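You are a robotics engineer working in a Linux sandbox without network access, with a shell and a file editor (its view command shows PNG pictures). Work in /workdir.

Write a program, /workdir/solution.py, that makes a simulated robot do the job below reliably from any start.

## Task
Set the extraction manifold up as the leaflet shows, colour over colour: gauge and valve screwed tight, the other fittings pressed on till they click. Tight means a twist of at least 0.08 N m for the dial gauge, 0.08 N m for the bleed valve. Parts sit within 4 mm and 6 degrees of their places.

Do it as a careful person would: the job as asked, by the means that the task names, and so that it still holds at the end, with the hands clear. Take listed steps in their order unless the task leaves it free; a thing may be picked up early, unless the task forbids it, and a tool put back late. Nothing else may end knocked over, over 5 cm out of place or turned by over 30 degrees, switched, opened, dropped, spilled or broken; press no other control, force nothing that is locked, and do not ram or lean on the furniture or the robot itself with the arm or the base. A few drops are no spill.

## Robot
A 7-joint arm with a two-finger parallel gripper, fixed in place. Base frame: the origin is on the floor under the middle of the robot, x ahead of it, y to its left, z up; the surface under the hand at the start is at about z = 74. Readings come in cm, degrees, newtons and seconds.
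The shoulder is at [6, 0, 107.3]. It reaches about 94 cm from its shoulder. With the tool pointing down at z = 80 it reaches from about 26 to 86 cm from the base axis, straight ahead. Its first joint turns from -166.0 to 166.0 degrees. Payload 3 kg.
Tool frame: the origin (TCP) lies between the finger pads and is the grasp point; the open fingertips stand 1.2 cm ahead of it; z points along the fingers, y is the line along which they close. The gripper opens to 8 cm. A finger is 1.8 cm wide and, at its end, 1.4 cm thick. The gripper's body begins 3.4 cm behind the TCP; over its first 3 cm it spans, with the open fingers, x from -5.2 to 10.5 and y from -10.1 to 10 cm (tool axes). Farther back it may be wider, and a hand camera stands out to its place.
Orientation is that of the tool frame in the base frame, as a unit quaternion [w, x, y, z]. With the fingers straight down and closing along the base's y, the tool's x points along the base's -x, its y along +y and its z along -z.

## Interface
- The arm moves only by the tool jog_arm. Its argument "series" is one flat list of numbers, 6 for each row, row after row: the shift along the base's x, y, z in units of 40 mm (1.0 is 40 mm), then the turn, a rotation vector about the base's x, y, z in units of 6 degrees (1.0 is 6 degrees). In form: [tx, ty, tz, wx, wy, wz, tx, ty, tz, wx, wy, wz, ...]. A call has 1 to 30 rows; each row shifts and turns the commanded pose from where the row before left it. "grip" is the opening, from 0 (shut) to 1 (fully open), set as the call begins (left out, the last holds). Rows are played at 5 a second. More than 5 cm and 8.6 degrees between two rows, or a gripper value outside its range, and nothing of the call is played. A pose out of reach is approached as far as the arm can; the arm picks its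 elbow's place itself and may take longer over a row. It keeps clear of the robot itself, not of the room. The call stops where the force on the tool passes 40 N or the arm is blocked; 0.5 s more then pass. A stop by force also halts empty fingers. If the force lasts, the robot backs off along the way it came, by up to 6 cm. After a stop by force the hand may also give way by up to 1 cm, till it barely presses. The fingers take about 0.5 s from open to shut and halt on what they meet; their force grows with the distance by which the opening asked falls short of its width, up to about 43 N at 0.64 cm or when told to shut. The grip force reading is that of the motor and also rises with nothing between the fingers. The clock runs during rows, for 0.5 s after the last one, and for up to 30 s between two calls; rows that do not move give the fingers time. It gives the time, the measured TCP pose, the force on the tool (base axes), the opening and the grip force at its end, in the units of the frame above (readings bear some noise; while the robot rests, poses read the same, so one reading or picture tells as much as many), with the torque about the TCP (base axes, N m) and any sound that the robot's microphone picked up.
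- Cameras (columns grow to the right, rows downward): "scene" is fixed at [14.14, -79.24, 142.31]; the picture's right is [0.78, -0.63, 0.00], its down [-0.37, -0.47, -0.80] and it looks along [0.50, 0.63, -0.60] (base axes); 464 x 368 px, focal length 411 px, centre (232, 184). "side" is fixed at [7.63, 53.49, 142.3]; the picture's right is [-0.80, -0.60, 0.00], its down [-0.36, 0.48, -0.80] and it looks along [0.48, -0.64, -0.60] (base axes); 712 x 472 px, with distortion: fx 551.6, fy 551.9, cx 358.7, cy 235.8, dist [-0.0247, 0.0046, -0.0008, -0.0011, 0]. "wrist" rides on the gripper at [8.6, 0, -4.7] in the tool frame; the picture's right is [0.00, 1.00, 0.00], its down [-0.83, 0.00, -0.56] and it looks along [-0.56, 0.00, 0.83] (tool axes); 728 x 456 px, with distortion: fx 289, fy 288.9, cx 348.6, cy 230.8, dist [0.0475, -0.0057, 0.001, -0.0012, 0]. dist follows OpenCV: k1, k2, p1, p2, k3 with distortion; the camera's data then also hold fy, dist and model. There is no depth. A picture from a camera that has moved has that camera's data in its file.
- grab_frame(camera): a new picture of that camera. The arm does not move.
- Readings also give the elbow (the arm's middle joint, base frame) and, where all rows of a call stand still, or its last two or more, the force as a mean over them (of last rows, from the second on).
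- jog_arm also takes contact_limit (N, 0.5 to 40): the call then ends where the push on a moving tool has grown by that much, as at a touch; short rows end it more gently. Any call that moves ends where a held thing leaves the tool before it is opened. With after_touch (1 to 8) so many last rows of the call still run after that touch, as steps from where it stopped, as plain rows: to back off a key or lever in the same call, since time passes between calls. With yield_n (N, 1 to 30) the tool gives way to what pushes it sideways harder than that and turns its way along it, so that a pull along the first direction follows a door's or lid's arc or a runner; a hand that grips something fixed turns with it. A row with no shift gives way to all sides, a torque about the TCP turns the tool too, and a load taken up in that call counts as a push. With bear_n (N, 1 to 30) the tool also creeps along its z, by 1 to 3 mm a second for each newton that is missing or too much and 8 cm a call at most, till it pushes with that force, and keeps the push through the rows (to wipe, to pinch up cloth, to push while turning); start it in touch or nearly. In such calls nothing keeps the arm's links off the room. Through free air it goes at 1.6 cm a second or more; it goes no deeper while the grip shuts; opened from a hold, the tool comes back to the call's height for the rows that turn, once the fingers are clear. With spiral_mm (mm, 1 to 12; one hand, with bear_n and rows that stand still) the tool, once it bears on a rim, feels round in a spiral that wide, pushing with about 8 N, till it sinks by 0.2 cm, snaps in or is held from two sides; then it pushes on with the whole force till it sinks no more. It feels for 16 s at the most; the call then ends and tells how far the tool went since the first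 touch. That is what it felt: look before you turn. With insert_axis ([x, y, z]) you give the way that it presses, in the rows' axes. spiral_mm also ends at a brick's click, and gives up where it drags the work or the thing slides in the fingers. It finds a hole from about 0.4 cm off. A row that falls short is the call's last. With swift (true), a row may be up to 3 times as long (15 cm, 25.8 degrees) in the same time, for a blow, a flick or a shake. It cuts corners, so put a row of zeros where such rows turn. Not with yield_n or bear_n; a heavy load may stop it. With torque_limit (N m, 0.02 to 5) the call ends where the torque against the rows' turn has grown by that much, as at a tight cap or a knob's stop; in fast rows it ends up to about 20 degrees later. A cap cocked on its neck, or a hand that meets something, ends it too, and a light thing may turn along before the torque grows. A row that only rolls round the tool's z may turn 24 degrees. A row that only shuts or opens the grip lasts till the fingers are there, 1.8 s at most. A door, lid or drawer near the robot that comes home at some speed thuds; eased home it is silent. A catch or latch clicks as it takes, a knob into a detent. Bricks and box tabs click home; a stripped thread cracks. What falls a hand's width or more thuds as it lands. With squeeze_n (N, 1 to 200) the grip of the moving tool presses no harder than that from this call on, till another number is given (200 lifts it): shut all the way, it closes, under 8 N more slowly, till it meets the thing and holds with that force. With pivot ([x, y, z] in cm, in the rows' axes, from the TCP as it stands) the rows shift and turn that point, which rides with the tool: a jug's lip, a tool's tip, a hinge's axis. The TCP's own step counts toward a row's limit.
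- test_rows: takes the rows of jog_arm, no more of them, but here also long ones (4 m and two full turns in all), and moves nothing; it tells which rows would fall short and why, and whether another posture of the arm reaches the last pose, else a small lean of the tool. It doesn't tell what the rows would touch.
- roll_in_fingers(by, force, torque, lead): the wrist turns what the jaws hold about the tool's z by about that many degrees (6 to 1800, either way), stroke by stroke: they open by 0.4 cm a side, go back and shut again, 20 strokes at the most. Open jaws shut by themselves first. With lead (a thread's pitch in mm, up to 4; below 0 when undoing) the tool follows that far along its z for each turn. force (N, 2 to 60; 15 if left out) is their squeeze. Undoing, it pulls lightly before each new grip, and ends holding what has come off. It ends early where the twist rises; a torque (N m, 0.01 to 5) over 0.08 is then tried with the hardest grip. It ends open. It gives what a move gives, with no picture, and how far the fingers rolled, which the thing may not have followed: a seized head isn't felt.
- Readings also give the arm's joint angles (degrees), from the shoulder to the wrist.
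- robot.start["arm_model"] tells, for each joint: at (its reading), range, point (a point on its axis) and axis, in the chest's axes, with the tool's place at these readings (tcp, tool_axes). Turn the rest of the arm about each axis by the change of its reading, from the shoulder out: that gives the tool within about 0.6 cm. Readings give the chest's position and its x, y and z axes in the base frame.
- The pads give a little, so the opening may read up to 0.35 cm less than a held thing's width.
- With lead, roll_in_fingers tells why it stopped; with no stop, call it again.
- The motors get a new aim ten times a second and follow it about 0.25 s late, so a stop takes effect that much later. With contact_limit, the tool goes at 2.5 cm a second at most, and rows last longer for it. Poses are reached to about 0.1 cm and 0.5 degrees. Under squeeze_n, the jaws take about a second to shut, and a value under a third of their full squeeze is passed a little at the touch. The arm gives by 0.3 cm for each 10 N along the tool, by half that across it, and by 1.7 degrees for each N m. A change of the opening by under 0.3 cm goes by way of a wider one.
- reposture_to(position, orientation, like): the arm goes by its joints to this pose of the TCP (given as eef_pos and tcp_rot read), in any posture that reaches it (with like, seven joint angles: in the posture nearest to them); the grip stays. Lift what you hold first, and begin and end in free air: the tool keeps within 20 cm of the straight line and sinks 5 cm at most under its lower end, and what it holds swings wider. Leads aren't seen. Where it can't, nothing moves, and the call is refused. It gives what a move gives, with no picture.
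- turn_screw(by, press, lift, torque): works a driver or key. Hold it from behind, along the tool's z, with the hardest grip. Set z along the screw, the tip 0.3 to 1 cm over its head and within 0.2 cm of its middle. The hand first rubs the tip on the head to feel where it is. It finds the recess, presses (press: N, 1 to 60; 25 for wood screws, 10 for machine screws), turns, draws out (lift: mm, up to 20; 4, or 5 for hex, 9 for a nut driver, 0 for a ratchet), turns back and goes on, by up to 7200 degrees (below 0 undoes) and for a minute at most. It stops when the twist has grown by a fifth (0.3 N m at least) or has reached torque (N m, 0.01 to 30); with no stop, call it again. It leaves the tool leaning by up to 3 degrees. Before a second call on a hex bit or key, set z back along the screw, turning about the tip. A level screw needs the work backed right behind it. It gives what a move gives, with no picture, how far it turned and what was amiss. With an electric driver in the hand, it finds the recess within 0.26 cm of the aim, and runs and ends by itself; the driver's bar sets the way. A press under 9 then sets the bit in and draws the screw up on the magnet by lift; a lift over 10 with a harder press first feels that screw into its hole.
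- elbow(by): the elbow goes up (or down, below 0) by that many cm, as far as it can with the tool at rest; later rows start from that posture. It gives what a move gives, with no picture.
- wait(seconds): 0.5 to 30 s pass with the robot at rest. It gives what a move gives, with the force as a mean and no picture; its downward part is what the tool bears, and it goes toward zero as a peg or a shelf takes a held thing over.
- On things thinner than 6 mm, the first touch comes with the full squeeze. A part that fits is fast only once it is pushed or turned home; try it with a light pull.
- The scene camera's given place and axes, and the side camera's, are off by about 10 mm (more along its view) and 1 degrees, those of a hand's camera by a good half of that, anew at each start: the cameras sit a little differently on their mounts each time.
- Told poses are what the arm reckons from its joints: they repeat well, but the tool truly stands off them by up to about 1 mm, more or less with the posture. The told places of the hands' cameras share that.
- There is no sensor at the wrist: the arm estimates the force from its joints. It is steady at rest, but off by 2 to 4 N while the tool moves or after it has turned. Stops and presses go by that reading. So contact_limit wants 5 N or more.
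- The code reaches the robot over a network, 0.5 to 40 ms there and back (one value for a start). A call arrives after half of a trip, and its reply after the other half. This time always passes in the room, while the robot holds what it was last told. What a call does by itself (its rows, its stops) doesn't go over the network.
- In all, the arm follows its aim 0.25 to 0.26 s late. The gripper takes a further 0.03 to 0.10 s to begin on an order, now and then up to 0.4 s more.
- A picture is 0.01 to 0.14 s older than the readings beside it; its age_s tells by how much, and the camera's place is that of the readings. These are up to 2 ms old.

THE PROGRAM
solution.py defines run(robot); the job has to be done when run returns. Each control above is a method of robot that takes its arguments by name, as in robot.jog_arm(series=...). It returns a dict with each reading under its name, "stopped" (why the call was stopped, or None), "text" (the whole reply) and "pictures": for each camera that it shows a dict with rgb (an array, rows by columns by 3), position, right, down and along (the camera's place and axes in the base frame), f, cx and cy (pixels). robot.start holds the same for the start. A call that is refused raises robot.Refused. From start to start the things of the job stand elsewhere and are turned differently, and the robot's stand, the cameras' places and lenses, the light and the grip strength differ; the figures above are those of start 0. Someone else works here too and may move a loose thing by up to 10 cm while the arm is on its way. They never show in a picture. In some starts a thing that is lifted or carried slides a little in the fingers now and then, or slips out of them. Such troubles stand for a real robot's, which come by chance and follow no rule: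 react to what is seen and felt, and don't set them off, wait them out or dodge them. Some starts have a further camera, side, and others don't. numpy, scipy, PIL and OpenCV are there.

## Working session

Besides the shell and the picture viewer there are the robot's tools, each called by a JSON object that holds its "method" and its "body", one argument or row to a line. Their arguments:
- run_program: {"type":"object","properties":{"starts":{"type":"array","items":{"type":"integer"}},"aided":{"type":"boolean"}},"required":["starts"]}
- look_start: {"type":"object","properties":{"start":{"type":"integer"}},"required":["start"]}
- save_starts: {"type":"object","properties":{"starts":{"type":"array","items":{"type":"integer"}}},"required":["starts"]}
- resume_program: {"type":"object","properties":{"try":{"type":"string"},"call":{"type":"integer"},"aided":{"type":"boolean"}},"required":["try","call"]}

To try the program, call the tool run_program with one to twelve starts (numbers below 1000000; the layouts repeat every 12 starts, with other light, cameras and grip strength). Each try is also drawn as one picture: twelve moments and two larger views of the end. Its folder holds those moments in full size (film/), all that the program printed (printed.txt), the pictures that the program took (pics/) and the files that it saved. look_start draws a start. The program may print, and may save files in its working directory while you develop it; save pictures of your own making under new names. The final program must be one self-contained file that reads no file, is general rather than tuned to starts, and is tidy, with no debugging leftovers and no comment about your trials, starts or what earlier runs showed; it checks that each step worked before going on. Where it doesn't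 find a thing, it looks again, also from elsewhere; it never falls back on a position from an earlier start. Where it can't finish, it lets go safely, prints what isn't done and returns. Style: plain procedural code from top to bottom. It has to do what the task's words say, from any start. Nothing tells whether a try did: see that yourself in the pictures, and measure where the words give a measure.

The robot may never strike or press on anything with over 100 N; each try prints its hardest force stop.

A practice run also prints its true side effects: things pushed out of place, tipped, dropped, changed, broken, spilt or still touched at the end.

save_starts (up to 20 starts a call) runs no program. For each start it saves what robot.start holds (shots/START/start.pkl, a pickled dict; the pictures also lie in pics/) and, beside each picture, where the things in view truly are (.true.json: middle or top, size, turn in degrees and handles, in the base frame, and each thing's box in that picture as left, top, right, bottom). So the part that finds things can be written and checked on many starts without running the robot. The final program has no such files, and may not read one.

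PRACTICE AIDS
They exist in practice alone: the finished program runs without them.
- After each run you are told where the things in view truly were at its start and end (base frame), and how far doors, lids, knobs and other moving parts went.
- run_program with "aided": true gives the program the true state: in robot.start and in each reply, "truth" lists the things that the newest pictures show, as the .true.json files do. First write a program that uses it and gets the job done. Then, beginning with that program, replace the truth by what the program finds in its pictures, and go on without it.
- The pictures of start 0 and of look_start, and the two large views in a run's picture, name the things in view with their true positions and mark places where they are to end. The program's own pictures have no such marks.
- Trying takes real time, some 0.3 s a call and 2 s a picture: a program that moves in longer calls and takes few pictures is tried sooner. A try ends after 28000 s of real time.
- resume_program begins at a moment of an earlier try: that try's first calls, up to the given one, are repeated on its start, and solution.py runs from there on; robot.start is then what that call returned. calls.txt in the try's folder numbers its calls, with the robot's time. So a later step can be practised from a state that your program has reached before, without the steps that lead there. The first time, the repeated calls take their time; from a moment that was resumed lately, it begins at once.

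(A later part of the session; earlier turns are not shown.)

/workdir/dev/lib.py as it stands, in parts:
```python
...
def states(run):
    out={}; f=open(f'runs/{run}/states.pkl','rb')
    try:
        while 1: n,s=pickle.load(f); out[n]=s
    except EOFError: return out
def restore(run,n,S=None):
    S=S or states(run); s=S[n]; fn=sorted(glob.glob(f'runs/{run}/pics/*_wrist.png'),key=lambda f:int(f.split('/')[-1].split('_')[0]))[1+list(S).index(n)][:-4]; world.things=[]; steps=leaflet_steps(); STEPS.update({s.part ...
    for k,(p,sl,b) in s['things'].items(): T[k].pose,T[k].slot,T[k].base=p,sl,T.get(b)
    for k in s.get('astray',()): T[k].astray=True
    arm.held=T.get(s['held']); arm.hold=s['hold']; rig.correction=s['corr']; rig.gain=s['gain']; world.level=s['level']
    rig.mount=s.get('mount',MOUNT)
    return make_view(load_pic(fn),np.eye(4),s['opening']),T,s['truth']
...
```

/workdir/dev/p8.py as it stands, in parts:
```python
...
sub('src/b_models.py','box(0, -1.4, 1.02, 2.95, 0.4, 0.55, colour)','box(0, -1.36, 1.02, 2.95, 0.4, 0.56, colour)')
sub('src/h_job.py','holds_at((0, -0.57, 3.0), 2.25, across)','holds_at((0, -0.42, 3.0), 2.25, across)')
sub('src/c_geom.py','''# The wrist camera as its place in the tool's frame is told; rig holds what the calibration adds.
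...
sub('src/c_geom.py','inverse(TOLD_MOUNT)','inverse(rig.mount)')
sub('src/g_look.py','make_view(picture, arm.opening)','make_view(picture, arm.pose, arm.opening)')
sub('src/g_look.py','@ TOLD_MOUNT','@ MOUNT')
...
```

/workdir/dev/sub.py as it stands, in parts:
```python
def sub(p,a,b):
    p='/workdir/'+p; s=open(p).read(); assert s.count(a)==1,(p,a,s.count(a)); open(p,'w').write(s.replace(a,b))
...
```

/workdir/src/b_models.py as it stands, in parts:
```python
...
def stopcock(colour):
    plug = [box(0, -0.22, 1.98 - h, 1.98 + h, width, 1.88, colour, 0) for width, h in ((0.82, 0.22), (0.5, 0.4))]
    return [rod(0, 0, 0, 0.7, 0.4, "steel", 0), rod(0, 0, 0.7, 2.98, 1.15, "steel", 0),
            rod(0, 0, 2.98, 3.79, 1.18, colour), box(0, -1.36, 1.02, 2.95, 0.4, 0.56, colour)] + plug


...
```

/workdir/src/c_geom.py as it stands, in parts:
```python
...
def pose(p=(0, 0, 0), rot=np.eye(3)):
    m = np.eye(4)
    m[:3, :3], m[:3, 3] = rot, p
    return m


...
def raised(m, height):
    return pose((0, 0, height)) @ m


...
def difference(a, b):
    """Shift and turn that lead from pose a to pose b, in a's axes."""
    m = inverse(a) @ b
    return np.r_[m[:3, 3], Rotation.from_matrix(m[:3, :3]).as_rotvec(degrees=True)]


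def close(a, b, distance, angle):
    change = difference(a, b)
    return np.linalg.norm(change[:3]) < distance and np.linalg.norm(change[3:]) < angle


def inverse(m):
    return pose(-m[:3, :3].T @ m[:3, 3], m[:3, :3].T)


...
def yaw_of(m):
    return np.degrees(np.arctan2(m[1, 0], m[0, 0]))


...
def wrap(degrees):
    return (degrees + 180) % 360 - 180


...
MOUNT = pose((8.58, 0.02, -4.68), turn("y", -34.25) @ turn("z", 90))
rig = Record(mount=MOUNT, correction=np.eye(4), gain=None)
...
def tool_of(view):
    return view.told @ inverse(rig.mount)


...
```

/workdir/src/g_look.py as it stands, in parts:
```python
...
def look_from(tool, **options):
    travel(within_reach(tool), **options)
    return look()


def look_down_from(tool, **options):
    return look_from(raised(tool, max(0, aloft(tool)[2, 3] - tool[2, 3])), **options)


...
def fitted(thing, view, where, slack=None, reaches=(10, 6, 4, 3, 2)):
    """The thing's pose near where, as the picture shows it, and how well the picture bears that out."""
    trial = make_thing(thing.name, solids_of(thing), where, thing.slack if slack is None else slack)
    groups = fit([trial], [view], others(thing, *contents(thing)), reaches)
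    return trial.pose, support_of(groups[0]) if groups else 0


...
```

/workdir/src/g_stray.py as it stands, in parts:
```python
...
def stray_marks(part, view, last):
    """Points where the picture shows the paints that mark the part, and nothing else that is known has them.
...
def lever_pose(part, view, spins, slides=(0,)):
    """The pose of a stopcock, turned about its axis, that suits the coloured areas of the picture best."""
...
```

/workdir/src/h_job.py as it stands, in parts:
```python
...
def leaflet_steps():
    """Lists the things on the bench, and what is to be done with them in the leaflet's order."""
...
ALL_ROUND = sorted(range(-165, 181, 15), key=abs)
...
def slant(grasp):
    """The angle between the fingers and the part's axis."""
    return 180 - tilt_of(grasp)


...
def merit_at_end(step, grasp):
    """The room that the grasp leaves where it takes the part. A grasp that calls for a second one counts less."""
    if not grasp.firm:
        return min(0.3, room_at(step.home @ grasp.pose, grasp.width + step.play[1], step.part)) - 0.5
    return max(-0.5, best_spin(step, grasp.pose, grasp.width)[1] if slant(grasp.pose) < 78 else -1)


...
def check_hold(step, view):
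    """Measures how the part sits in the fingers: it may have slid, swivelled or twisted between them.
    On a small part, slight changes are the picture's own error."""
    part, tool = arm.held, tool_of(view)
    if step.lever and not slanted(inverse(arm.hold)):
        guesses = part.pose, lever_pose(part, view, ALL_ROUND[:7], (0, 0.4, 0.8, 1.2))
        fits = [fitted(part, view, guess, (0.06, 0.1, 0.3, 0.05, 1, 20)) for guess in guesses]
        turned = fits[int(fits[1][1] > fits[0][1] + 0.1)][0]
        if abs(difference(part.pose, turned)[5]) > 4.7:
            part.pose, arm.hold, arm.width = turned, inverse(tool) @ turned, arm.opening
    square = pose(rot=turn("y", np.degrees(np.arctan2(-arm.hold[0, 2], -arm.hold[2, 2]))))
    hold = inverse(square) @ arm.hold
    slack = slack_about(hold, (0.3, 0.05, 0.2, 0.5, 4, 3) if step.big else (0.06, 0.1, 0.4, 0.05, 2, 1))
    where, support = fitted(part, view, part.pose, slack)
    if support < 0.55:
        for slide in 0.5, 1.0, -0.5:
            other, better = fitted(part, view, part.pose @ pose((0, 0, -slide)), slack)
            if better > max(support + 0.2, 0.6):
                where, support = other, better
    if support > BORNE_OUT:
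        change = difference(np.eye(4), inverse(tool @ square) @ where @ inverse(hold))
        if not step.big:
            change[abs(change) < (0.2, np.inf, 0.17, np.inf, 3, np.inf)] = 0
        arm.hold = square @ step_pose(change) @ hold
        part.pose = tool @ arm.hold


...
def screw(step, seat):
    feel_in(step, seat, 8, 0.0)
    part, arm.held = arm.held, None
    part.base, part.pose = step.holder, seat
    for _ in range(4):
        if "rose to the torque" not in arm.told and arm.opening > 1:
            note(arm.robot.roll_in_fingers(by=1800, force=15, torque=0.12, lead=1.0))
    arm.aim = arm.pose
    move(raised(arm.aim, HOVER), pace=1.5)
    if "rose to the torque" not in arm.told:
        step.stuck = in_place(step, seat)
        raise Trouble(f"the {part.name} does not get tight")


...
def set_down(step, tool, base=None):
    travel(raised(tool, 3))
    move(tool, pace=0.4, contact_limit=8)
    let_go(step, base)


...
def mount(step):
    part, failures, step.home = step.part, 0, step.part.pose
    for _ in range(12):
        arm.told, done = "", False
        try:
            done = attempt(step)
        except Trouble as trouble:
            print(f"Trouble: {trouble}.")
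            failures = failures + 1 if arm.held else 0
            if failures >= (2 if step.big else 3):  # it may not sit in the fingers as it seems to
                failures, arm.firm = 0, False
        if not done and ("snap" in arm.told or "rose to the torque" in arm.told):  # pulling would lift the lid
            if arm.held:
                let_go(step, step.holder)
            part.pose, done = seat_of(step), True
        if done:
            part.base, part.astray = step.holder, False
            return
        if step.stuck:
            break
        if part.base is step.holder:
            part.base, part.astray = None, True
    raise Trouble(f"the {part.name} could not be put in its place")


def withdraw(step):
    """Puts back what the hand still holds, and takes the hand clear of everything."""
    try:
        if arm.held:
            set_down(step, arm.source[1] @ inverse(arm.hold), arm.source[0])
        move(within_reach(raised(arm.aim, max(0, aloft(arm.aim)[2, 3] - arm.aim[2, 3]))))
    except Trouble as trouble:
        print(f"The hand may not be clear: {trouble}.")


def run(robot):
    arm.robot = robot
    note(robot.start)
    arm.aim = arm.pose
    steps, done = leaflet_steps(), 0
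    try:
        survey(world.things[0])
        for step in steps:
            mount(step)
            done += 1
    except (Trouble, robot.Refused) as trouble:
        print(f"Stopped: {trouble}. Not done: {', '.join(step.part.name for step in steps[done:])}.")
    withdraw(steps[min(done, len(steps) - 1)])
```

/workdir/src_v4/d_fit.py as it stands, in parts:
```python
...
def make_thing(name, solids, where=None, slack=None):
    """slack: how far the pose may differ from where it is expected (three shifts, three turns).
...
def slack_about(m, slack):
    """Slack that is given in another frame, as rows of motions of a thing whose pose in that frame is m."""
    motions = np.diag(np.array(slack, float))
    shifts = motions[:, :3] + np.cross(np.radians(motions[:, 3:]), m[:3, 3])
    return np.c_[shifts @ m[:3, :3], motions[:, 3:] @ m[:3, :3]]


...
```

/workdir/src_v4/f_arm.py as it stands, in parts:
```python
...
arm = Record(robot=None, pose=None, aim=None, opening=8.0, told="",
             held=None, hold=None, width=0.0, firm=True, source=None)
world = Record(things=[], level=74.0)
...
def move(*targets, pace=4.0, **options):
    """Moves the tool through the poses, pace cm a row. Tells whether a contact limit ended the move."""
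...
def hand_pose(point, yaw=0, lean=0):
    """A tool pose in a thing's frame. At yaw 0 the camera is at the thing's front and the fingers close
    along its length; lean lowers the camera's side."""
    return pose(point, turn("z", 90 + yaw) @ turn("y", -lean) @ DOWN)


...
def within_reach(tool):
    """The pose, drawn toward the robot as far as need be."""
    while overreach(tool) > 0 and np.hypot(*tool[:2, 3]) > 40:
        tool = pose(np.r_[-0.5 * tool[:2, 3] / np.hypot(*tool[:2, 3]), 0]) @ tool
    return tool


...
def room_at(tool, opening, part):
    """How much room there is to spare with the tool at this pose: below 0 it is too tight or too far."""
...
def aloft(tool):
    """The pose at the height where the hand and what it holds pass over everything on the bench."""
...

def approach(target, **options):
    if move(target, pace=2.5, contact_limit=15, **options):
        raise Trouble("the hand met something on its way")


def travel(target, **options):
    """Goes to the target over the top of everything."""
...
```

```bash
cd /workdir && cat src/g_stray.py; cat dev/t58.py dev/t59.py dev/t60.py dev/lib.py
```

```text
# ---------------------------------------------------------------- finding a part that has fallen

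ASTRAY = (0.15, 0.15, 0.15, 3, 3, 3)
ALIKE = dict(brass={"yellow", "label"}, yellow={"brass", "label"}, black={"shade"})


def bare(part, where, slack=ASTRAY):
    """The part as it shows when nothing holds it: a small one with all its edges. Glass glints like steel."""
    if part.big:
        return make_thing(part.name, part.solids, where, slack)
    solids = part.solids[~np.isin(part.solids[:, 7], [PAINTS.index("shade"), PAINTS.index("vague")])]
    glass = solids[:, 7] == PAINTS.index("glass")
    solids[glass, 5:7] -= 0.02
    solids[glass, 7], solids[:, 8] = PAINTS.index("steel"), 1
    return make_thing(part.name, solids, where, slack)


def skin_of(part):
    """Points all over the part, in its own frame."""
    points = []
    for is_rod, x, y, z0, z1, hx, hy, _, _ in bare(part, None).solids:
        angles = np.radians(range(0, 360, 30))
        ring = np.c_[np.cos(angles), np.sin(angles)] if is_rod else np.array(CORNERS)
        points += [(x + i * hx, y + j * hy, z) for i, j in ring for z in np.linspace(z0, z1, int((z1 - z0) / 0.4) + 2)]
    return np.array(points)


def marked_middle(part):
    """The middle and the size of what bears the part's mark."""
    s = part.solids[part.solids[:, 7] == PAINTS.index(part.marks[0])]
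    areas = np.maximum((s[:, 5] + s[:, 6]) * (s[:, 4] - s[:, 3]), 2 * s[:, 5] * s[:, 6])
    return np.average(np.c_[s[:, 1:3], s[:, 3:5].mean(1)], 0, areas), areas.sum()


def behind(part, view, rays):
    """How far the rays go till they meet the fingers, the bench or anything but the part, and what paint that has."""
    eye = camera_of(view)[:3, 3]
    depth, paints, _ = cast([fingers_in(view)] + others(part), eye, rays)
    return np.minimum(depth, (world.level - eye[2]) / np.minimum(rays[:, 2], -1e-3)), paints


def mark_likeness(part, view, paint):
    """Black, white and steel also stand out from what lies round them, which a soft shadow or sheen does not."""
    grey = np.clip(view.image.mean(2) + 10, 1, 255)
    ratio = grey / (np.median(grey) if part.big else cv2.medianBlur(grey.astype(np.uint8), 151))
    if paint == "white" and part.big:  # some of its faces are always in the shade
        return ramp(ratio, 1.03, 1.25)
    if paint == "steel":
        return 0.5 * likeness(view, paint) + 0.5 * (ramp(ratio, 1.05, 1.25) + ramp(ratio, 0.75, 0.6))
    return likeness(view, paint) * dict(black=ramp(ratio, 0.78, 0.48), white=ramp(ratio, 1.1, 1.4)).get(paint, 1)


def stray_marks(part, view, last):
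    """Points where the picture shows the paints that mark the part, and nothing else that is known has them.
    The part's outline near its last pose counts as a mark too."""
    leaflet = [thing for thing in others() if thing.name == "leaflet"]
    marked = np.zeros(view.image.shape[:2], np.uint8)
    for paint in part.marks:
        free = uncovered(view, others(part), ALIKE.get(paint, set()) | {paint})
        free = cv2.erode(free * uncovered(view, leaflet + [fingers_in(view)]), np.ones((3, 3)))
        marked[mark_likeness(part, view, paint) * free > 0.55] = 1
    points, eye, (middle, area) = [], camera_of(view)[:3, 3], marked_middle(part)
    thin, apart = (np.ones((max(2, round(size * view.focal[0] / (eye[2] - world.level))),) * 2)
                   for size in (min(0.75, 0.25 * np.sqrt(area)), 0.9))
    marked = cv2.morphologyEx(cv2.morphologyEx(marked, cv2.MORPH_CLOSE, np.ones((3, 3))), cv2.MORPH_OPEN, thin)
    count, labels = cv2.connectedComponents(cv2.dilate(marked, apart))
    for label in range(1, count):
        pixels = np.argwhere((labels == label) & (marked > 0))[:, ::-1]
        ray = rays_of(view, pixels.mean(0))
        depth = behind(part, view, ray)[0][0] - 0.8
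        point, scale = eye + ray[0] * depth, depth / view.focal[0]
        share, extent = len(pixels) * scale ** 2 / area, np.linalg.norm(pixels.std(0)) * scale
        fitting = 0.12 < share < (9 if part.big else 4) and (5 < extent < 16 if area > 30 else extent < 2.2)
        if fitting and 5 < depth < 70 and 25 < point[0] < 97 and -60 < point[1] < 45:
            points.append(point)
    where, support = fitted(part, view, last, ASTRAY)
    if support > 0.35 and all(np.linalg.norm(point - apply(where, middle)) > 2.5 for point in points):
        points.append(apply(where, middle))
    return points


def patch_of(part, view, point):
    """The rays round the point, how far each goes, and how much its pixel looks like each paint of the part.
    A pixel says nothing for a paint that the thing behind it has too."""
    eye = camera_of(view)[:3, 3]
    size = 1 + np.linalg.norm(corners_of(bare(part, np.eye(4))) - marked_middle(part)[0], axis=2).max()
    steps = np.linspace(-size, size, 90) * view.focal[0] / np.linalg.norm(point - eye)
    pixels = pixels_of(view, point) + np.stack(np.meshgrid(steps, steps), -1)
    rays, looks = rays_of(view, pixels), np.zeros((len(PAINTS), 90 * 90))
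    depth, background = behind(part, view, rays)
    for paint in np.unique(bare(part, None).solids[:, 7]).astype(int):
        like = sample(mark_likeness(part, view, PAINTS[paint]), pixels).ravel()
        full = np.median(np.r_[like[like > 0.25], 1]) if PAINTS[paint] in COLOURS else 0.8
        looks[paint] = np.minimum(like / full - 0.5, 0.7 * (background != paint))
    return Record(eye=eye, rays=rays, depth=depth, looks=looks * (size / 45) ** 2)


def agreement(thing, patches):
    """By how much the area that the thing would cover looks like it."""
    total = 0
    for patch in patches:
        depth, paint, _ = cast([thing], patch.eye, patch.rays)
        covered = np.flatnonzero(depth < patch.depth)
        total += patch.looks[paint[covered], covered].sum()
    return total


def unrest(part, where):
    """How far the part, at this pose, would be from resting on something on both sides of its middle.
    Only an upright part can be sunk in a hole."""
    skin = apply(where, skin_of(part))
    along = (skin - skin.mean(0))[:, :2] @ where[:2, 2]
    gaps = [clearance(skin[side * along > -0.4], part) for side in (-1, 1)]
    return max(*gaps, world.level - skin[:, 2].min(), -min(gaps) * (tilt_of(where) > 30))


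def turnings(part, tilt):
    """The ways in which the part may lie at this tilt."""
    bearings = range(-90, 270, 360 if tilt % 180 == 0 else 45 if tilt == 20 else 15)
    if part.big:
        spins = range(0, 360, 10 if tilt == 0 else 15 if tilt == 20 else 30)
    elif part.name.endswith("stopcock"):
        spins = range(0, 360, 15 if tilt % 180 == 0 else 45 if tilt == 20 else 180)
    else:
        spins = [0]
    return [turn("z", bearing) @ turn("y", tilt) @ turn("z", spin) for bearing, spin in product(bearings, spins)]


def likeliest(part, views, points):
    """The pose, turned any way, that suits the pictures best with the part's mark near one of the points,
    and its support."""
    patches, middle = [patch_of(part, view, points[0]) for view in views], marked_middle(part)[0]

    def merit(where):
        return agreement(bare(part, where), patches)

    guesses, results = [], []
    for tilt in (0, 20, 45, 68) if part.big else (0, 20, 45, 68, 90, 115, 140, 180):
        poses = (pose(point, rot) @ pose(-middle) for point, rot in product(points, turnings(part, tilt)))
        guesses += sorted(poses, key=merit)[-3 if tilt == 90 or part.big else -2:]
    motions = np.diag([1, 1, 1, 6, 6, 6]) if part.big else 0.4 * np.eye(6)[:3]
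    for where in guesses:
        for size, motion in product((2, 1, 1, 0.5, 0.5) if part.big else (1, 1, 0.5), motions):
            steps = (pose(middle) @ step_pose(k * motion) @ pose(-middle) for k in (0, size, -size))
            where = max((where @ step for step in steps), key=merit)
        trial = bare(part, where, (0.3, 0.3, 0.3, 10, 10, 10))
        support = sum(map(support_of, fit([trial], views, others(part)))) / len(views)
        rating = merit(trial.pose) * (0.5 + support)
        results.append((rating if part.big else rating / (1 + (unrest(part, trial.pose) / 0.6) ** 2),
                        support, trial.pose))
    _, support, where = max(results, key=lambda result: result[0])
    return where, support


def lever_pose(part, view, spins, slides=(0,)):
    """The pose of a stopcock, turned about its axis, that suits the coloured areas of the picture best."""
    patch = patch_of(part, view, apply(part.pose, marked_middle(part)[0]))
    patch.looks[PAINTS.index("steel")] = 0

    def merit(where):
        return agreement(bare(part, where), [patch])

    where = max((part.pose @ flat_pose(0, 0, -slide, spin) for slide in slides for spin in spins), key=merit)
    sideways = camera_of(view)[:3, 0]
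    for size in 1, 1, 0.5, 0.5, 0.25:
        where = max((where @ pose((0, 0, 0.15 * k)) for k in (0, size, -size)), key=merit)
        where = max((pose(0.1 * k * sideways) @ where for k in (0, size, -size)), key=merit)
        where = max((spun(where, 8 * k) for k in (0, size, -size)), key=merit)
    return where


def viewpoints(part, point):
    """Tool poses all round from which the camera has the point in sight, each as near as there is room."""
    tools = []
    for yaw in range(-210, 120, 30):
        for distance, lean in ((38, -20),) if part.big else ((16, -10), (22, -15), (29, -20), (36, -20)):
            tool = flat_pose(*point) @ aimed_at((0, 0, 0), yaw, lean, distance)
            eye = (tool @ MOUNT)[:3, 3]
            in_sight = cast(others(part), eye, (point - eye)[None] / distance)[0][0] > distance - 0.5
            if in_sight and room_at(tool, 8, part) > 1.5:
                tools.append((distance + abs(heading(tool) - heading(arm.aim)) / 30, tool))
                break
    return [tool for _, tool in sorted(tools, key=lambda entry: entry[0])]


def identified(part, views, marks):
    """Tells whether two pictures show the part at their marks, and notes its pose."""
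    rays = [rays_of(view, pixels_of(view, mark))[0] for view, mark in zip(views, marks)]
    across = [np.eye(3) - np.outer(ray, ray) for ray in rays]
    crossing = np.linalg.solve(sum(across), sum(m @ mark for m, mark in zip(across, marks)))
    middle = np.mean(marks, 0)
    points = [crossing, middle] if 0.3 < crossing[2] - middle[2] < 8 else [middle]
    where, support = likeliest(part, views, [crossing] if part.big else points)
    if part.name == "gasket" and yaw_of(where) > 0:  # it is the same both ways round
        where = spun(where, 180)
    part.pose = where if support > 0.3 else None
    return part.pose is not None


def inspected(part, point, last):
    """Looks closely at a mark from two sides. Tells whether it is the part."""
    views, marks = [], []
    for tool in viewpoints(part, point):
        if views and abs(wrap(heading(tool) - heading(tool_of(views[0])))) < 75:
            continue
        view = look_from(tool, grip=1)
        found = [mark for mark in stray_marks(part, view, last) if np.linalg.norm(mark - point) < (15 if part.big else 4)]
        if found:
            views.append(view)
            marks.append(min(found, key=lambda mark: np.linalg.norm(mark - point)))
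        if len(views) != 1:
            break
    return len(views) == 2 and identified(part, views, marks)


def find_stray(part):
    """Searches round the place where a part was last, and then all over the bench."""
    base, last, astray, tried = part.base, part.pose, part.astray, []
    near = np.r_[last[:2, 3], world.level] if part.near is None else part.near
    part.base, part.pose, part.astray, part.near = None, None, True, None
    aims = (flat_pose(*near) @ aimed_at((0, 0, 0), yaw, -20, 34) for yaw in (-90, 0, -180))
    try:
        for view in chain((look_down_from(tool, grip=1) for tool in aims), views_round(near)):
            for point in sorted(stray_marks(part, view, last), key=lambda mark: np.linalg.norm(mark - near))[:3]:
                if sum(np.linalg.norm(point - other) < 2.5 for other in tried) < 2:
                    tried.append(point)
                    if inspected(part, point, last):
                        return
    finally:
        if part.pose is None:
            part.base, part.pose, part.astray = base, last, astray
    raise Trouble(f"the {part.name} is nowhere to be seen")


import sys; sys.path.insert(0,'dev')
from lib import *
rig.correction=np.eye(4); rig.mount=MOUNT; world.things=[]
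def ev(h,v,w):
    p=make_thing(h,stopcock(h.split()[0]),w); p.marks=[h.split()[0]]; p.base=None
    sl=(0.06,0.1,0.3,0.05,1,20)
    a,sa=fitted(p,v,w,sl); g=lever_pose(p,v,ALL_ROUND[:7],(0,0.4,0.8,1.2)); b,sb=fitted(p,v,g,sl)
    return np.array([difference(w,a)[5],sa,difference(w,g)[5],difference(w,b)[5],sb])
for run,n,h,v,hold,off,rel in pickle.load(open('dev/cocks2.pkl','rb')):
    g=inverse(hold); k=round((rel-off)/90)%4; 
    yaw=[y for y in (0,90,180,-90) if abs(wrap(yaw_of(tool_of(v)@inverse(hand_pose((0,0,0),y,0)))-yaw_of(tool_of(v))-(rel-off)))<20][0]
    if abs(off)>3 or True:
        w=tool_of(v)@inverse(hand_pose((g[0,3] if yaw%180 else 0,-0.42 if yaw%180 else g[1,3],g[2,3]),yaw,slant(g)))
        r=ev(h,v,w)
        if abs(off)>2 or abs(r[[0,3]]).max()>4: print(run,n,yaw,'true',round(off),r.round(2))
print()
for s,n,h,v,_,w in pickle.load(open('dev/cocks.pkl','rb')):
    r=ev(h,v,w)
    if abs(r[[0,3]]).max()>4: print(s,n,r.round(2))
import sys; sys.path.insert(0,'dev')
from lib import *
ims=[];lab=[]
for a in sys.argv[1:]:
    run,n=a.split(':'); v,T,tr=restore(run,int(n)); p=arm.held
    for w in (p.pose,lever_pose(p,v,ALL_ROUND[:7],(0,0.4,0.8,1.2))):
        t=make_thing(p.name,solids_of(p),w,(0.06,0.1,0.3,0.05,1,20)); g=fit([t],[v],others(p),(10,6,4,3,2))
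        print(a,difference(p.pose,w).round(2),difference(p.pose,t.pose).round(2),round(support_of(g[0]),2)); ims.append(overlay(v,g,4)); lab.append(a)
sheet(ims,'o.png',1440,lab)
import sys; sys.path.insert(0,'dev')
from lib import *
ims=[];lab=[]
for a in sys.argv[1:]:
    run,n0,n1=a.split(':'); S=states(run)
    for n in S:
        if int(n0)<=n<=int(n1):
            v,T,tr=restore(run,n,S); c=pixels_of(v,apply(tool_of(v),(0,0,1.0))).astype(int)
            im=np.clip(v.image[max(0,c[1]-75):c[1]+75,c[0]-60:c[0]+60,::-1]*1.3,0,255).astype(np.uint8)[::-1,::-1]
            ims.append(cv2.resize(im,None,fx=2,fy=2,interpolation=cv2.INTER_CUBIC)); lab.append(f'{run[-2:]}:{n}')
sheet(ims,'o.png',1440,lab)
import glob, pickle, json, sys
_src=''.join(open(f).read() for f in sorted(glob.glob('/workdir/src/*.py')))
exec(compile(_src,'solution','exec'),globals())
np.set_printoptions(precision=3,suppress=True,linewidth=220)
def overlay(view,groups,k=2,crop=True,pad=15):
    im=np.clip(view.image[...,::-1]*1.15,0,255).astype(np.uint8)
    im=cv2.resize(im,None,fx=k,fy=k,interpolation=cv2.INTER_CUBIC); allp=[]
    for e in groups:
        if e.view is not view: continue
        px=project(view,apply(inverse(camera_of(view))@e.thing.pose,e.points)); err=edge_errors(e)[0]; allp.append(px)
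        for p,r,t in zip(px,err,e.trust):
            c=(255,0,255) if t==0 else (0,255,0) if abs(r)<0.6 else (0,255,255) if abs(r)<1.2 else (0,0,255)
            cv2.circle(im,tuple(np.round(((p+.5)*k-.5)*16).astype(int)),16,c,-1,cv2.LINE_AA,4)
    if crop and allp:
        a=np.vstack(allp); x0,y0=np.maximum((a.min(0)-pad)*k,0).astype(int); x1,y1=((a.max(0)+pad)*k).astype(int); im=im[y0:y1,x0:x1]
    return np.ascontiguousarray(im[::-1,::-1])
def sheet(ims,fn,width=1500,labels=None):
    rows=[[]]; w=0
    for i,im in enumerate(ims):
        im=np.ascontiguousarray(im[:,:width])
        if labels: cv2.putText(im,str(labels[i]),(4,16),0,0.5,(0,255,255),1)
        if w+im.shape[1]>width: rows.append([]); w=0
        rows[-1].append(im); w+=im.shape[1]
    out=[]
    for r in rows:
        h=max(i.shape[0] for i in r); c=np.zeros((h,width,3),np.uint8); x=0
        for i in r: c[:i.shape[0],x:x+i.shape[1]]=i; x+=i.shape[1]
        out.append(c)
    cv2.imwrite(fn,np.vstack(out))
def refine_dims(groups,name_filter=None):
    """least-squares change of each solid's dims, for each model"""
    acc={}
    for e in groups:
        err,by,_=edge_errors(e); g=by[:,:3]; key=e.thing.name.split(':')[0]
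        for i in np.unique(e.owners):
            m=e.owners==i; s=e.thing.solids[i]; P=e.points[m]; G=g[m]
            a=(P[:,0]-s[1])/s[5]; b=(P[:,1]-s[2])/s[6]; t=(P[:,2]-s[3])/(s[4]-s[3])
            if s[0]==1: J=np.c_[G[:,0],G[:,1],G[:,2]*(1-t),G[:,2]*t,(G[:,0]*a+G[:,1]*b)/2,0*a]
            else: J=np.c_[G[:,0],G[:,1],G[:,2]*(1-t),G[:,2]*t,G[:,0]*a/2,G[:,1]*b/2]
            acc.setdefault((key,i),[s,[],[],[]]); A=acc[(key,i)]; A[1].append(J); A[2].append(err[m]); A[3].append(e.trust[m])
    for (key,i),(s,J,r,t) in acc.items():
        if name_filter and key not in name_filter: continue
        J=np.vstack(J); r=np.concatenate(r); t=np.concatenate(t); x=np.zeros(6)
        for it in range(10):
            w=t/(1+((r+J@x)/0.7)**2)**2; x=-np.linalg.solve(J.T@(J*w[:,None])+np.eye(6)*10,J.T@(w*r))
        cur=np.r_[s[1:5],2*s[5],2*s[6]]
        print(f'{key:10s}{i:3d} {PAINTS[int(s[7])]:7s} n={len(r):4d} ok={(t>0).mean():.2f}',(cur+x).round(2),' d',x.round(2),' rms',np.sqrt((w*(r+J@x)**2).sum()/(w.sum()+1e-9)).round(2))
def load_pic(fn):
    d=json.load(open(fn+'.json')); d['rgb']=cv2.imread(fn+'.png')[...,::-1]; return d
STEPS={}
def states(run):
    out={}; f=open(f'runs/{run}/states.pkl','rb')
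    try:
        while 1: n,s=pickle.load(f); out[n]=s
    except EOFError: return out
def restore(run,n,S=None):
    S=S or states(run); s=S[n]; fn=sorted(glob.glob(f'runs/{run}/pics/*_wrist.png'),key=lambda f:int(f.split('/')[-1].split('_')[0]))[1+list(S).index(n)][:-4]; world.things=[]; steps=leaflet_steps(); STEPS.update({s.part.name:s for s in steps}); T={t.name:t for t in world.things}
    for k,(p,sl,b) in s['things'].items(): T[k].pose,T[k].slot,T[k].base=p,sl,T.get(b)
    for k in s.get('astray',()): T[k].astray=True
    arm.held=T.get(s['held']); arm.hold=s['hold']; rig.correction=s['corr']; rig.gain=s['gain']; world.level=s['level']
    rig.mount=s.get('mount',MOUNT)
    return make_view(load_pic(fn),np.eye(4),s['opening']),T,s['truth']
def show_fit(thing,view,slack=None,k=3,where=None,**kw):
    trial=make_thing(thing.name,solids_of(thing),thing.pose if where is None else where,thing.slack if slack is None else slack)
    g=fit([trial],[view],others(thing,*contents(thing)),**kw)
    print(thing.name,round(support_of(g[0]),2) if g else None,difference(thing.pose,trial.pose))
    return overlay(view,g,k)
```

```bash
cd /workdir && cat > dev/t61.py <<'EOF'
import sys; sys.path.insert(0,'dev')
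from lib import *
def twists(p,v,w,roll,body):
    if body:
        p.solids=p.solids.copy(); p.solids[1,8]=1
    sl=slack_about(pose((0,0.42,-2.2)),(0.06,0.1,0.3,roll,1,20))
    g=lever_pose(p,v,ALL_ROUND[:7],(0,0.4,0.8,1.2))
    fits=[fitted(p,v,x,sl) for x in (w,g)]
    t,s=fits[int(fits[1][1]>fits[0][1]+0.1)]
    d=difference(w,t); return d[5],d[3],s
VAR=[(0.05,0),(3,0),(3,1)]
rig.correction=np.eye(4); rig.mount=MOUNT; world.things=[]
def ev(h,v,w):
    out=[]
    for roll,body in VAR:
        p=make_thing(h,stopcock(h.split()[0]),w); p.marks=[h.split()[0]]; p.base=None
        out+=twists(p,v,w,roll,body)
    return np.array(out)
A=[]
for run,n,h,v,hold,off,rel in pickle.load(open('dev/cocks2.pkl','rb')):
    g=inverse(hold)
    yaw=[y for y in (0,90,180,-90) if abs(wrap(yaw_of(tool_of(v)@inverse(hand_pose((0,0,0),y,0)))-yaw_of(tool_of(v))-(rel-off)))<20][0]
    w=tool_of(v)@inverse(hand_pose((g[0,3] if yaw%180 else 0,-0.42 if yaw%180 else g[1,3],g[2,3]),yaw,slant(g)))
    r=ev(h,v,w)
    if abs(off)>2 or abs(r[::3]).max()>4: print(run,n,yaw,'true',round(off),r.round(1))
    else: A.append(r)
print(len(A),np.mean(A,0).round(2),np.std(A,0).round(2)); A=[]
for s,n,h,v,_,w in pickle.load(open('dev/cocks.pkl','rb')):
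    r=ev(h,v,w); A.append(r)
    if abs(r[::3]).max()>4: print(s,n,r.round(1))
print(len(A),np.mean(A,0).round(2),np.std(A,0).round(2)); A=[]
for run in sorted(glob.glob('runs/034_*')):
    run=run[5:]; S=states(run)
    for n,s in S.items():
        if s['held'] and s['held'].endswith('stopcock'):
            v,T,tr=restore(run,n,S); p=arm.held; g=inverse(arm.hold)
            out=[]
            for roll,body in VAR:
                keep=p.solids; out+=twists(p,v,p.pose,roll,body); p.solids=keep
            r=np.array(out); A.append(r)
            if abs(r[::3]).max()>3.5: print(run,n,s['held'],r.round(1), 'held twist',np.degrees(min(abs(g[:2,1]))).round(1))
print(len(A),np.mean(A,0).round(2),np.std(A,0).round(2))
EOF
ls runs | tail -14; time python3 dev/t61.py
```

```text
033_start13
033_start45
034_start48
034_start49
034_start50
034_start51
034_start52
034_start53
034_start54
034_start55
034_start56
034_start57
034_start58
034_start59
019_start3 330 0 true 0 [-4.5  0.   0.6 -4.4 -0.2  0.5  0.6 -0.1  0.4]
019_start4 297 0 true -3 [-2.3  0.   0.5 -2.5  0.7  0.5 -2.  -0.7  0.6]
022_start12 336 90 true 0 [ -8.5   0.    0.7  -9.   -0.7   0.7 -12.8  -0.9   0.7]
022_start13 334 90 true -3 [-3.   0.   0.8 -6.5  2.1  0.8 -1.1 -1.1  0.7]
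022_start13 338 90 true -3 [ 7.3  0.   0.6 -5.3  1.7  0.6 -0.4 -0.7  0.6]
022_start13 340 90 true -3 [ -6.6  -0.    0.6  -5.3   1.5   0.6 -14.5   1.2   0.7]
022_start15 302 90 true 0 [ -1.4  -0.    0.8 -11.2  -0.2   0.8   0.   -0.7   0.7]
022_start15 340 90 true 0 [-11.3   0.    0.8  -0.3   0.8   0.8  -0.1   0.6   0.7]
022_start17 315 90 true 0 [ 0.2 -0.   0.7 -9.3 -0.6  0.8  0.4 -0.2  0.7]
022_start17 353 90 true 1 [-15.    0.    0.8 -15.3  -0.1   0.8 -15.7  -0.1   0.9]
022_start18 300 0 true 26 [28.6  0.   0.8 28.3  0.5  0.8 24.  -0.8  0.8]
022_start18 302 0 true 25 [27.9  0.   0.7 28.   0.5  0.7 24.6 -0.2  0.8]
022_start18 344 90 true -30 [-25.8  -0.    0.5 -25.9  -2.    0.4 -29.6   0.8   0.7]
022_start19 338 90 true 42 [51.6 -0.   0.2 51.7 -0.3  0.2 51.6 -0.1  0.1]
022_start20 318 90 true -1 [ -0.9  -0.    0.4  -0.6   0.9   0.5 -14.1   0.2   0.7]
022_start22 345 90 true -27 [-22.4  -0.    0.7 -25.7   3.4   0.8 -29.9   2.5   0.6]
022_start23 318 90 true 0 [ -1.   -0.    0.5 -10.9  -0.6   0.3 -12.7  -0.4   0.6]
023_start12 311 90 true -3 [-2.2 -0.   0.7 -2.2 -0.1  0.7 -2.8 -0.7  0.7]
023_start12 312 90 true -3 [-2.2 -0.   0.7 -2.1 -0.1  0.7 -2.6 -0.7  0.7]
023_start12 315 90 true -10 [-8.6 -0.   0.8 -8.6 -0.2  0.9 -9.7 -0.6  0.7]
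023_start12 316 90 true -10 [-8.4 -0.   0.8 -8.5 -0.2  0.9 -9.7 -0.6  0.7]
023_start12 319 90 true -16 [-14.8  -0.    0.9 -15.7  -0.4   0.9 -16.4  -1.    0.7]
023_start12 320 90 true -16 [-15.   -0.    0.9 -15.9  -0.5   0.9 -16.5  -1.    0.7]
023_start12 323 90 true -23 [-22.   -0.    1.  -22.1  -0.3   1.  -23.1  -0.8   0.8]
023_start12 324 90 true -23 [-22.1  -0.    0.9 -22.   -0.3   0.9 -23.   -0.8   0.8]
023_start12 327 90 true -30 [-29.   -0.    0.7 -29.2  -0.5   0.7 -29.7  -0.4   0.7]
023_start12 328 90 true -30 [-29.   -0.    0.7 -29.2  -0.4   0.7 -29.8  -0.4   0.7]
023_start12 331 90 true -35 [-34.8   0.    0.5 -35.4  -0.7   0.5 -27.2  -0.5   0.5]
023_start12 332 90 true -35 [-34.8  -0.    0.5 -35.4  -0.7   0.5 -27.2  -0.6   0.5]
025_start24 443 90 true -3 [-3.8  0.   0.8 -3.7  1.4  1.  -2.8  1.5  0.9]
025_start24 445 90 true -3 [-3.7  0.   0.9 -4.2  1.4  1.  -3.9  1.4  0.9]
28 [ 0.08 -0.    0.72 -0.59  0.17  0.72 -0.09  0.1   0.76] [1.21 0.   0.14 1.19 1.19 0.14 0.88 0.75 0.1 ]
37 318 [4.8 0.  0.6 1.2 2.  0.8 0.8 1.5 0.7]
41 416 [4.6 0.  0.5 1.7 2.1 0.8 1.4 2.1 0.7]
42 341 [4.3 0.  0.4 0.4 2.2 0.4 0.2 2.1 0.6]
44 281 [4.1 0.  0.6 0.8 2.1 0.7 0.2 2.3 0.8]
44 323 [ 4.2  0.   0.7 -0.6  2.9  1.  -0.6  2.8  0.9]
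76 [ 0.93  0.    0.63  0.11  0.58  0.67 -0.4   0.56  0.73] [1.6  0.   0.21 0.83 0.96 0.21 0.73 0.99 0.12]
034_start50 309 yellow stopcock [-6.3  0.   0.4  0.1  1.   0.4 -2.2  0.8  0.5] held twist 0.0
034_start50 311 yellow stopcock [7.9 0.  0.4 6.4 1.1 0.7 5.6 1.  0.7] held twist 6.3
034_start52 283 red stopcock [-4.5 -0.   0.6 -0.5 -2.9  0.9 -0.5 -3.1  0.9] held twist 0.0
034_start52 286 red stopcock [-3.7 -0.   0.5 -1.8 -2.5  0.6 -0.3 -3.1  0.7] held twist 0.0
034_start52 290 red stopcock [-4.  -0.   0.5 -1.1 -2.6  0.7 -0.6 -2.9  0.7] held twist 0.0
034_start52 328 green stopcock [ 4.  -0.   0.4  4.8 -0.4  0.4 -0.9 -0.1  0.6] held twist 0.0
034_start53 303 red stopcock [-3.8 -0.   0.7  1.4 -3.7  1.   0.5 -3.7  0.8] held twist 0.0
034_start53 305 red stopcock [-3.8 -0.   0.7  1.5 -3.7  0.9  1.1 -3.7  0.8] held twist 0.0
034_start53 307 red stopcock [-3.7 -0.   0.6  1.5 -3.7  0.9  1.6 -3.8  0.6] held twist 0.0
034_start53 321 yellow stopcock [-4.9 -0.   0.6 -0.8 -3.2  0.8 -0.1 -3.9  0.8] held twist 0.0
034_start53 328 yellow stopcock [-4.  -0.   0.6 -1.3 -2.1  0.8 -1.7 -2.   0.4] held twist 0.0
034_start53 343 green stopcock [-3.7 -0.   0.7  1.5 -3.2  0.9 -0.6 -3.2  0.8] held twist 0.0
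034_start53 346 green stopcock [-3.9 -0.   0.7  0.4 -2.8  1.   0.5 -2.8  0.8] held twist 0.0
034_start53 348 green stopcock [-3.9 -0.   0.6  0.1 -2.8  0.6 -0.1 -2.9  0.4] held twist 0.0
034_start53 369 blue stopcock [-6.  -0.   0.7 -1.6 -2.9  0.8 -1.1 -3.1  0.6] held twist 0.0
034_start53 371 blue stopcock [ 1.9 -0.   0.6  6.3 -3.3  0.6  5.9 -3.2  0.5] held twist 5.4
034_start54 328 yellow stopcock [-4.3 -0.   0.6 -1.1 -2.7  0.6 -1.3 -2.7  0.6] held twist 0.0
034_start54 368 blue stopcock [-3.6 -0.   0.6 -0.8 -2.2  0.8 -1.  -2.4  0.8] held twist 0.0
034_start56 304 yellow stopcock [-5.1 -0.   0.2 -2.  -2.8  0.4 -0.8 -4.4  0.6] held twist 0.0
034_start56 307 yellow stopcock [-5.1 -0.   0.3  0.2 -4.5  0.5  0.  -4.7  0.6] held twist 0.0
034_start56 309 yellow stopcock [-3.8 -0.   0.2 -0.1 -3.8  0.4 -1.  -4.   0.5] held twist 0.0
034_start56 311 yellow stopcock [-4.6 -0.   0.7 -1.3 -3.9  0.8 -1.4 -3.8  0.6] held twist 0.0
034_start56 326 green stopcock [ 3.6 -0.   0.6 -0.1 -1.9  0.9  0.2 -1.9  0.9] held twist 0.0
034_start56 329 green stopcock [ 3.5 -0.   0.6 -1.  -1.9  0.7 -0.  -1.9  0.9] held twist 0.0
034_start57 387 green stopcock [ 4.7 -0.   0.6  2.3 -0.2  0.7  4.8  0.3  0.7] held twist 0.0
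034_start57 407 blue stopcock [-1.  -0.   0.4  4.2 -0.1  0.4 -1.7 -0.1  0.6] held twist 0.0
034_start58 286 red stopcock [-3.7 -0.   0.8 -0.  -2.2  1.  -1.9 -1.4  0.9] held twist 0.0
034_start59 311 yellow stopcock [-3.8 -0.   0.6 -1.5 -1.6  0.8 -1.4 -2.   0.8] held twist 0.0
034_start59 313 yellow stopcock [-4.3 -0.   0.7 -1.8 -1.7  0.9 -1.9 -1.7  0.7] held twist 0.0
034_start59 350 blue stopcock [-4.1 -0.   0.5 -0.9 -3.5  0.5 -0.8 -3.7  0.7] held twist 0.0
034_start59 353 blue stopcock [ 4.7 -0.   0.3 -1.6 -3.2  0.5  0.  -3.7  0.5] held twist 0.0
034_start59 355 blue stopcock [-5.4 -0.   0.6 -1.8 -3.   0.9 -0.9 -3.5  0.8] held twist 0.0
034_start59 357 blue stopcock [ 1.4 -0.   0.7  5.5 -3.3  0.7  5.1 -3.3  0.6] held twist 6.3
195 [-0.98 -0.    0.65 -0.01 -0.96  0.71 -0.2  -1.05  0.69] [2.21 0.   0.18 1.23 1.44 0.2  1.17 1.46 0.15]
real	5m45.256s
user	5m41.006s
sys	0m4.083s
```

```bash
cd /workdir && cp -r src src_v5 && cat dev/sub.py && cat > dev/p9.py <<'EOF'
import sys; sys.path.insert(0,'dev')
from sub import sub
sub('src/h_job.py','''        fits = [fitted(part, view, guess, (0.06, 0.1, 0.3, 0.05, 1, 20)) for guess in guesses]
''','''        slack = slack_about(pose((0, 0.42, -2.2)), (0.06, 0.1, 0.3, 3, 1, 20))  # it can rock on the end of its plug
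        fits = [fitted(part, view, guess, slack) for guess in guesses]
''')
sub('src/h_job.py','''    if not grasp.firm:
        return min(0.3, room_at(step.home @ grasp.pose, grasp.width + step.play[1], step.part)) - 0.5
''','''    if not grasp.firm:
        room = room_at(step.home @ grasp.pose, grasp.width + step.play[1], step.part)
        return min(0.3, room) - (5 if close(step.home, step.part.pose, 1, 5) else 0.5)
''')
sub('src/h_job.py','''def withdraw(step):
    """Puts back what the hand still holds, and takes the hand clear of everything."""
    try:
        if arm.held:
            set_down(step, arm.source[1] @ inverse(arm.hold), arm.source[0])
        move(within_reach(raised(arm.aim, max(0, aloft(arm.aim)[2, 3] - arm.aim[2, 3]))))
''','''def withdraw(step, rest):
    """Puts back what the hand still holds, and takes the hand clear of everything."""
    try:
        if arm.held:
            set_down(step, arm.source[1] @ inverse(arm.hold), arm.source[0])
        travel(above_all(rest))
''')
sub('src/h_job.py','''    arm.aim = arm.pose
    steps, done = leaflet_steps(), 0''','''    rest = arm.aim = arm.pose
    steps, done = leaflet_steps(), 0''')
sub('src/h_job.py','''    withdraw(steps[min(done, len(steps) - 1)])''','''    withdraw(steps[min(done, len(steps) - 1)], rest)''')
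sub('src/f_arm.py','''def approach(target, **options):''','''def above_all(tool):
    return raised(tool, max(0, aloft(tool)[2, 3] - tool[2, 3]))


def approach(target, **options):''')
sub('src/g_look.py','''    return look_from(raised(tool, max(0, aloft(tool)[2, 3] - tool[2, 3])), **options)''','''    return look_from(above_all(tool), **options)''')
sub('src/g_stray.py','''        found = [mark for mark in stray_marks(part, view, last) if np.linalg.norm(mark - point) < (15 if part.big else 4)]
        if found:
            views.append(view)
            marks.append(min(found, key=lambda mark: np.linalg.norm(mark - point)))
''','''        mark = min(stray_marks(part, view, last), key=lambda mark: np.linalg.norm(mark - point), default=None)
        if mark is not None and np.linalg.norm(mark - point) < (15 if part.big else 4):
            views.append(view)
            marks.append(mark)
''')
EOF
python3 dev/p9.py; dev/mk.sh; awk 'length>120{print FILENAME": "FNR": "length}' src/*.py; python3 dev/names.py; cat dev/ends.py; cat dev/log.py
```

```text
def sub(p,a,b):
    p='/workdir/'+p; s=open(p).read(); assert s.count(a)==1,(p,a,s.count(a)); open(p,'w').write(s.replace(a,b))
def between(p,a,b,new):
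    p='/workdir/'+p; s=open(p).read(); i=s.index(a); j=s.index(b,i) if b else len(s); open(p,'w').write(s[:i]+new+s[j:])
unused globals []
import sys; sys.path.insert(0,'dev')
from lib import *
ims=[];lab=[]
for run in sys.argv[1:]:
    im=cv2.imread(f'runs/{run}/film.png'); h=im.shape[0]
    fs=sorted(glob.glob(f'runs/{run}/pics/*_wrist.png'),key=lambda f:int(f.split('/')[-1].split('_')[0]))
    a=cv2.imread(sorted(glob.glob(f'runs/{run}/film/*.png'))[-1]); 
    H,W=a.shape[:2]; a=a[int(H*.22):int(H*.72),int(W*.22):int(W*.70)]
    ims.append(cv2.resize(a,(370,306),interpolation=cv2.INTER_CUBIC)); lab.append(run)
sheet(ims,'o.png',1480,lab)


# ---- development logging
import time as _time, re as _re
np.set_printoptions(precision=2,suppress=True,linewidth=220)
_LOG=open('log.txt','w'); _S=Record(n=0,t=0,truth={},last={},w=8,held=None)
def L(*a): print(f'[{_S.n}|{_S.t:.0f}]',*a,file=_LOG,flush=True)
_NAMES={'manifold tank':'tank','collection rack':'rack','tank gasket':'gasket','manifold lid':'lid','dial gauge':'gauge','bleed valve':'valve','hose nipple':'nipple','port stopper':'stopper'}
class _Proxy:
    Refused=Exception
    def __init__(s,r): s.r=r; s.start=r.start; s.Refused=r.Refused
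    def __getattr__(s,k):
        f=getattr(s.r,k)
        def g(**kw):
            r=f(**kw); _S.n+=1; _S.t=r.get('time',_S.t)
            tx=r.get('text','')
            heard=_re.findall(r'heard[^\n]*',tx)
            if r.get('stopped') or heard or k=='roll_in_fingers' or 'spiral_mm' in kw: L('  ',k,r.get('stopped'),heard,'F',r.get('contact_force'),'w',r.get('grip_width'),_re.findall(r'fingers rolled[^\n]*',tx))
            if arm.held and abs(r.get('grip_width',arm.width)-_S.w)>0.06 and _S.held is arm.held: L(' * width',_S.w,'->',r.get('grip_width'))
            _S.w=r.get('grip_width',_S.w); _S.held=arm.held
            if 'truth' in r and k=='grab_frame':
                _S.truth={}
                for t in r['truth']:
                    n=_NAMES.get(t['name'],t['name'].replace(' banded','')); _S.truth.setdefault(n,[]).append(t)
                    if n!='stopper':
                        o=_S.last.get(n)
                        if o and not (arm.held and arm.held.name==n) and np.linalg.norm(np.subtract(o['centre'],t['centre']))>0.6: L('   TRUTH',n,o['centre'],o['yaw'],'->',t['centre'],t['yaw'],t['tilt'])
                        _S.last[n]=t
            return r
        return g
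def _err(thing,where):
    ts=_S.truth.get(thing.name if 'stopper' not in thing.name else 'stopper')
    if not ts: return ''
    t=min(ts,key=lambda t:np.linalg.norm(np.subtract(t['centre'],where[:3,3])))
    c=apply(where,(0,-0.6 if 'stopcock' in thing.name else 0,t['size'][2]/2))
    return f"err {(c-t['centre'])@where[:3,:3]} yaw {wrap(yaw_of(where)-t['yaw']):.1f} tilt {tilt_of(where):.1f}/{t['tilt']}"
_fitted=fitted
def fitted(thing,view,where,*a,**k):
    p,s=_fitted(thing,view,where,*a,**k)
    if not(thing.name in ('tray','stand') and s>0.6 and np.linalg.norm(difference(where,p)[:3])<0.3): L(f'   {sys._getframe(2).f_code.co_name[:10]} fit {thing.name} {s:.2f} d',difference(where,p),_err(thing,p))
    return p,s
import sys
def _true(name):
    ts=_S.truth.get(name if 'stopper' not in name else 'stopper',[])
    return [(t['centre'],t['yaw'],t['tilt']) for t in ts]
def _ax(m): return f"tilt {tilt_of(m):.0f} bear {np.degrees(np.arctan2(m[1,2],m[0,2])):.0f}"
def _wrap(name):
    f=globals()[name]
    def g(*a,**k):
        what=getattr(getattr(a[0],'part',a[0]),'name','') if a else ''
        if name in ('mount','search_bench','calibrated'): L(name,what)
        if name in ('find_stray','lay_down','set_in'): L(' *',name,what)
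        if name=='check_hold': h0=arm.hold
        t0=_time.process_time()
        try: r=f(*a,**k)
        except Trouble as e:
            if not hasattr(e,'told'): L(' !',name,what,e); e.told=1
            raise
        if name=='pick':
            gr=a[1]; L(' *' if slanted(gr.pose) or not gr.firm else '  ','picked w',arm.width,'' if gr.firm else 'loose','heading',round(heading(arm.aim)),'slant',round(slant(gr.pose)),'lean',round(180-tilt_of(arm.aim)),'room',round(room_at(arm.source[1]@gr.pose,gr.width+a[0].play[0],a[0].part),2),np.round(best_spin(a[0],gr.pose,gr.width),2))
        if name=='sink': L('  sink',round(r,2),'lateral',difference(a[1],arm.held.pose)[:2])
        if name in('hook_in','hook_over'): L('  hooked',difference(a[1],a[0].part.pose))
        if name=='calibrated': L('  ',r,difference(np.eye(4),rig.correction),world.level,difference(MOUNT,rig.mount))
        if name=='inspected' and not r: L(' * inspected',a[1].round(0),r)
        if name=='likeliest': L(' * likeliest',apply(r[0],(0,0,a[0].solids[:,4].max()/2)).round(1),_ax(r[0]),'sup',round(r[1],2),'true',min(_true(what),key=lambda t:np.linalg.norm(t[0]-a[2][0]),default=''),'cpu',round(_time.process_time()-t0,1))
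        if name=='check_hold' and arm.held and not close(h0,arm.hold,0.1,1.5): L(' * hold' if not a[0].big or not close(h0,arm.hold,0.4,4) else '   hold',difference(h0,arm.hold).round(1),_err(arm.held,arm.held.pose))
        if name=='in_place': L('   in_place' if r else ' * not in_place',_err(a[0].part,a[1]))
        return r
    globals()[name]=g
for _n in ('mount','attempt','hover_over','pick','bring','sink','search_bench','calibrated','in_place','hook_in','hook_over','find_stray','lay_down','set_in','inspected','likeliest','check_hold'): _wrap(_n)
_run=run
def run(robot):
    t0=_time.process_time(); _run(_Proxy(robot)); L('end cpu',_time.process_time()-t0)
import pickle as _pk
_STATES=open('states.pkl','wb')
_look=look
def look():
    v=_look()
    _pk.dump((_S.n,dict(things={t.name:(t.pose,t.slot,t.base.name if t.base else None) for t in world.things},astray=[t.name for t in world.things if t.astray],held=arm.held.name if arm.held else None,hold=arm.hold,corr=rig.correction,mount=rig.mount,gain=rig.gain,opening=arm.opening,level=world.level,truth=_S.truth)),_STATES); _STATES.flush()
    return v
```

```bash
cd /workdir && python3 - <<'EOF'
import sys; sys.path.insert(0,'dev')
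from sub import sub
sub('src/h_job.py','''    except Trouble as trouble:
        print(f"The hand may not be clear''','''    except (Trouble, arm.robot.Refused) as trouble:
        print(f"The hand may not be clear''')
EOF
dev/mk.sh; python3 -c "import ast;ast.parse(open('solution.py').read())"; tail -30 solution.py
```

```text
        if step.stuck:
            break
        if part.base is step.holder:
            part.base, part.astray = None, True
    raise Trouble(f"the {part.name} could not be put in its place")


def withdraw(step, rest):
    """Puts back what the hand still holds, and takes the hand clear of everything."""
    try:
        if arm.held:
            set_down(step, arm.source[1] @ inverse(arm.hold), arm.source[0])
        travel(above_all(rest))
    except (Trouble, arm.robot.Refused) as trouble:
        print(f"The hand may not be clear: {trouble}.")


def run(robot):
    arm.robot = robot
    note(robot.start)
    rest = arm.aim = arm.pose
    steps, done = leaflet_steps(), 0
    try:
        survey(world.things[0])
        for step in steps:
            mount(step)
            done += 1
    except (Trouble, robot.Refused) as trouble:
        print(f"Stopped: {trouble}. Not done: {', '.join(step.part.name for step in steps[done:])}.")
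    withdraw(steps[min(done, len(steps) - 1)], rest)
```

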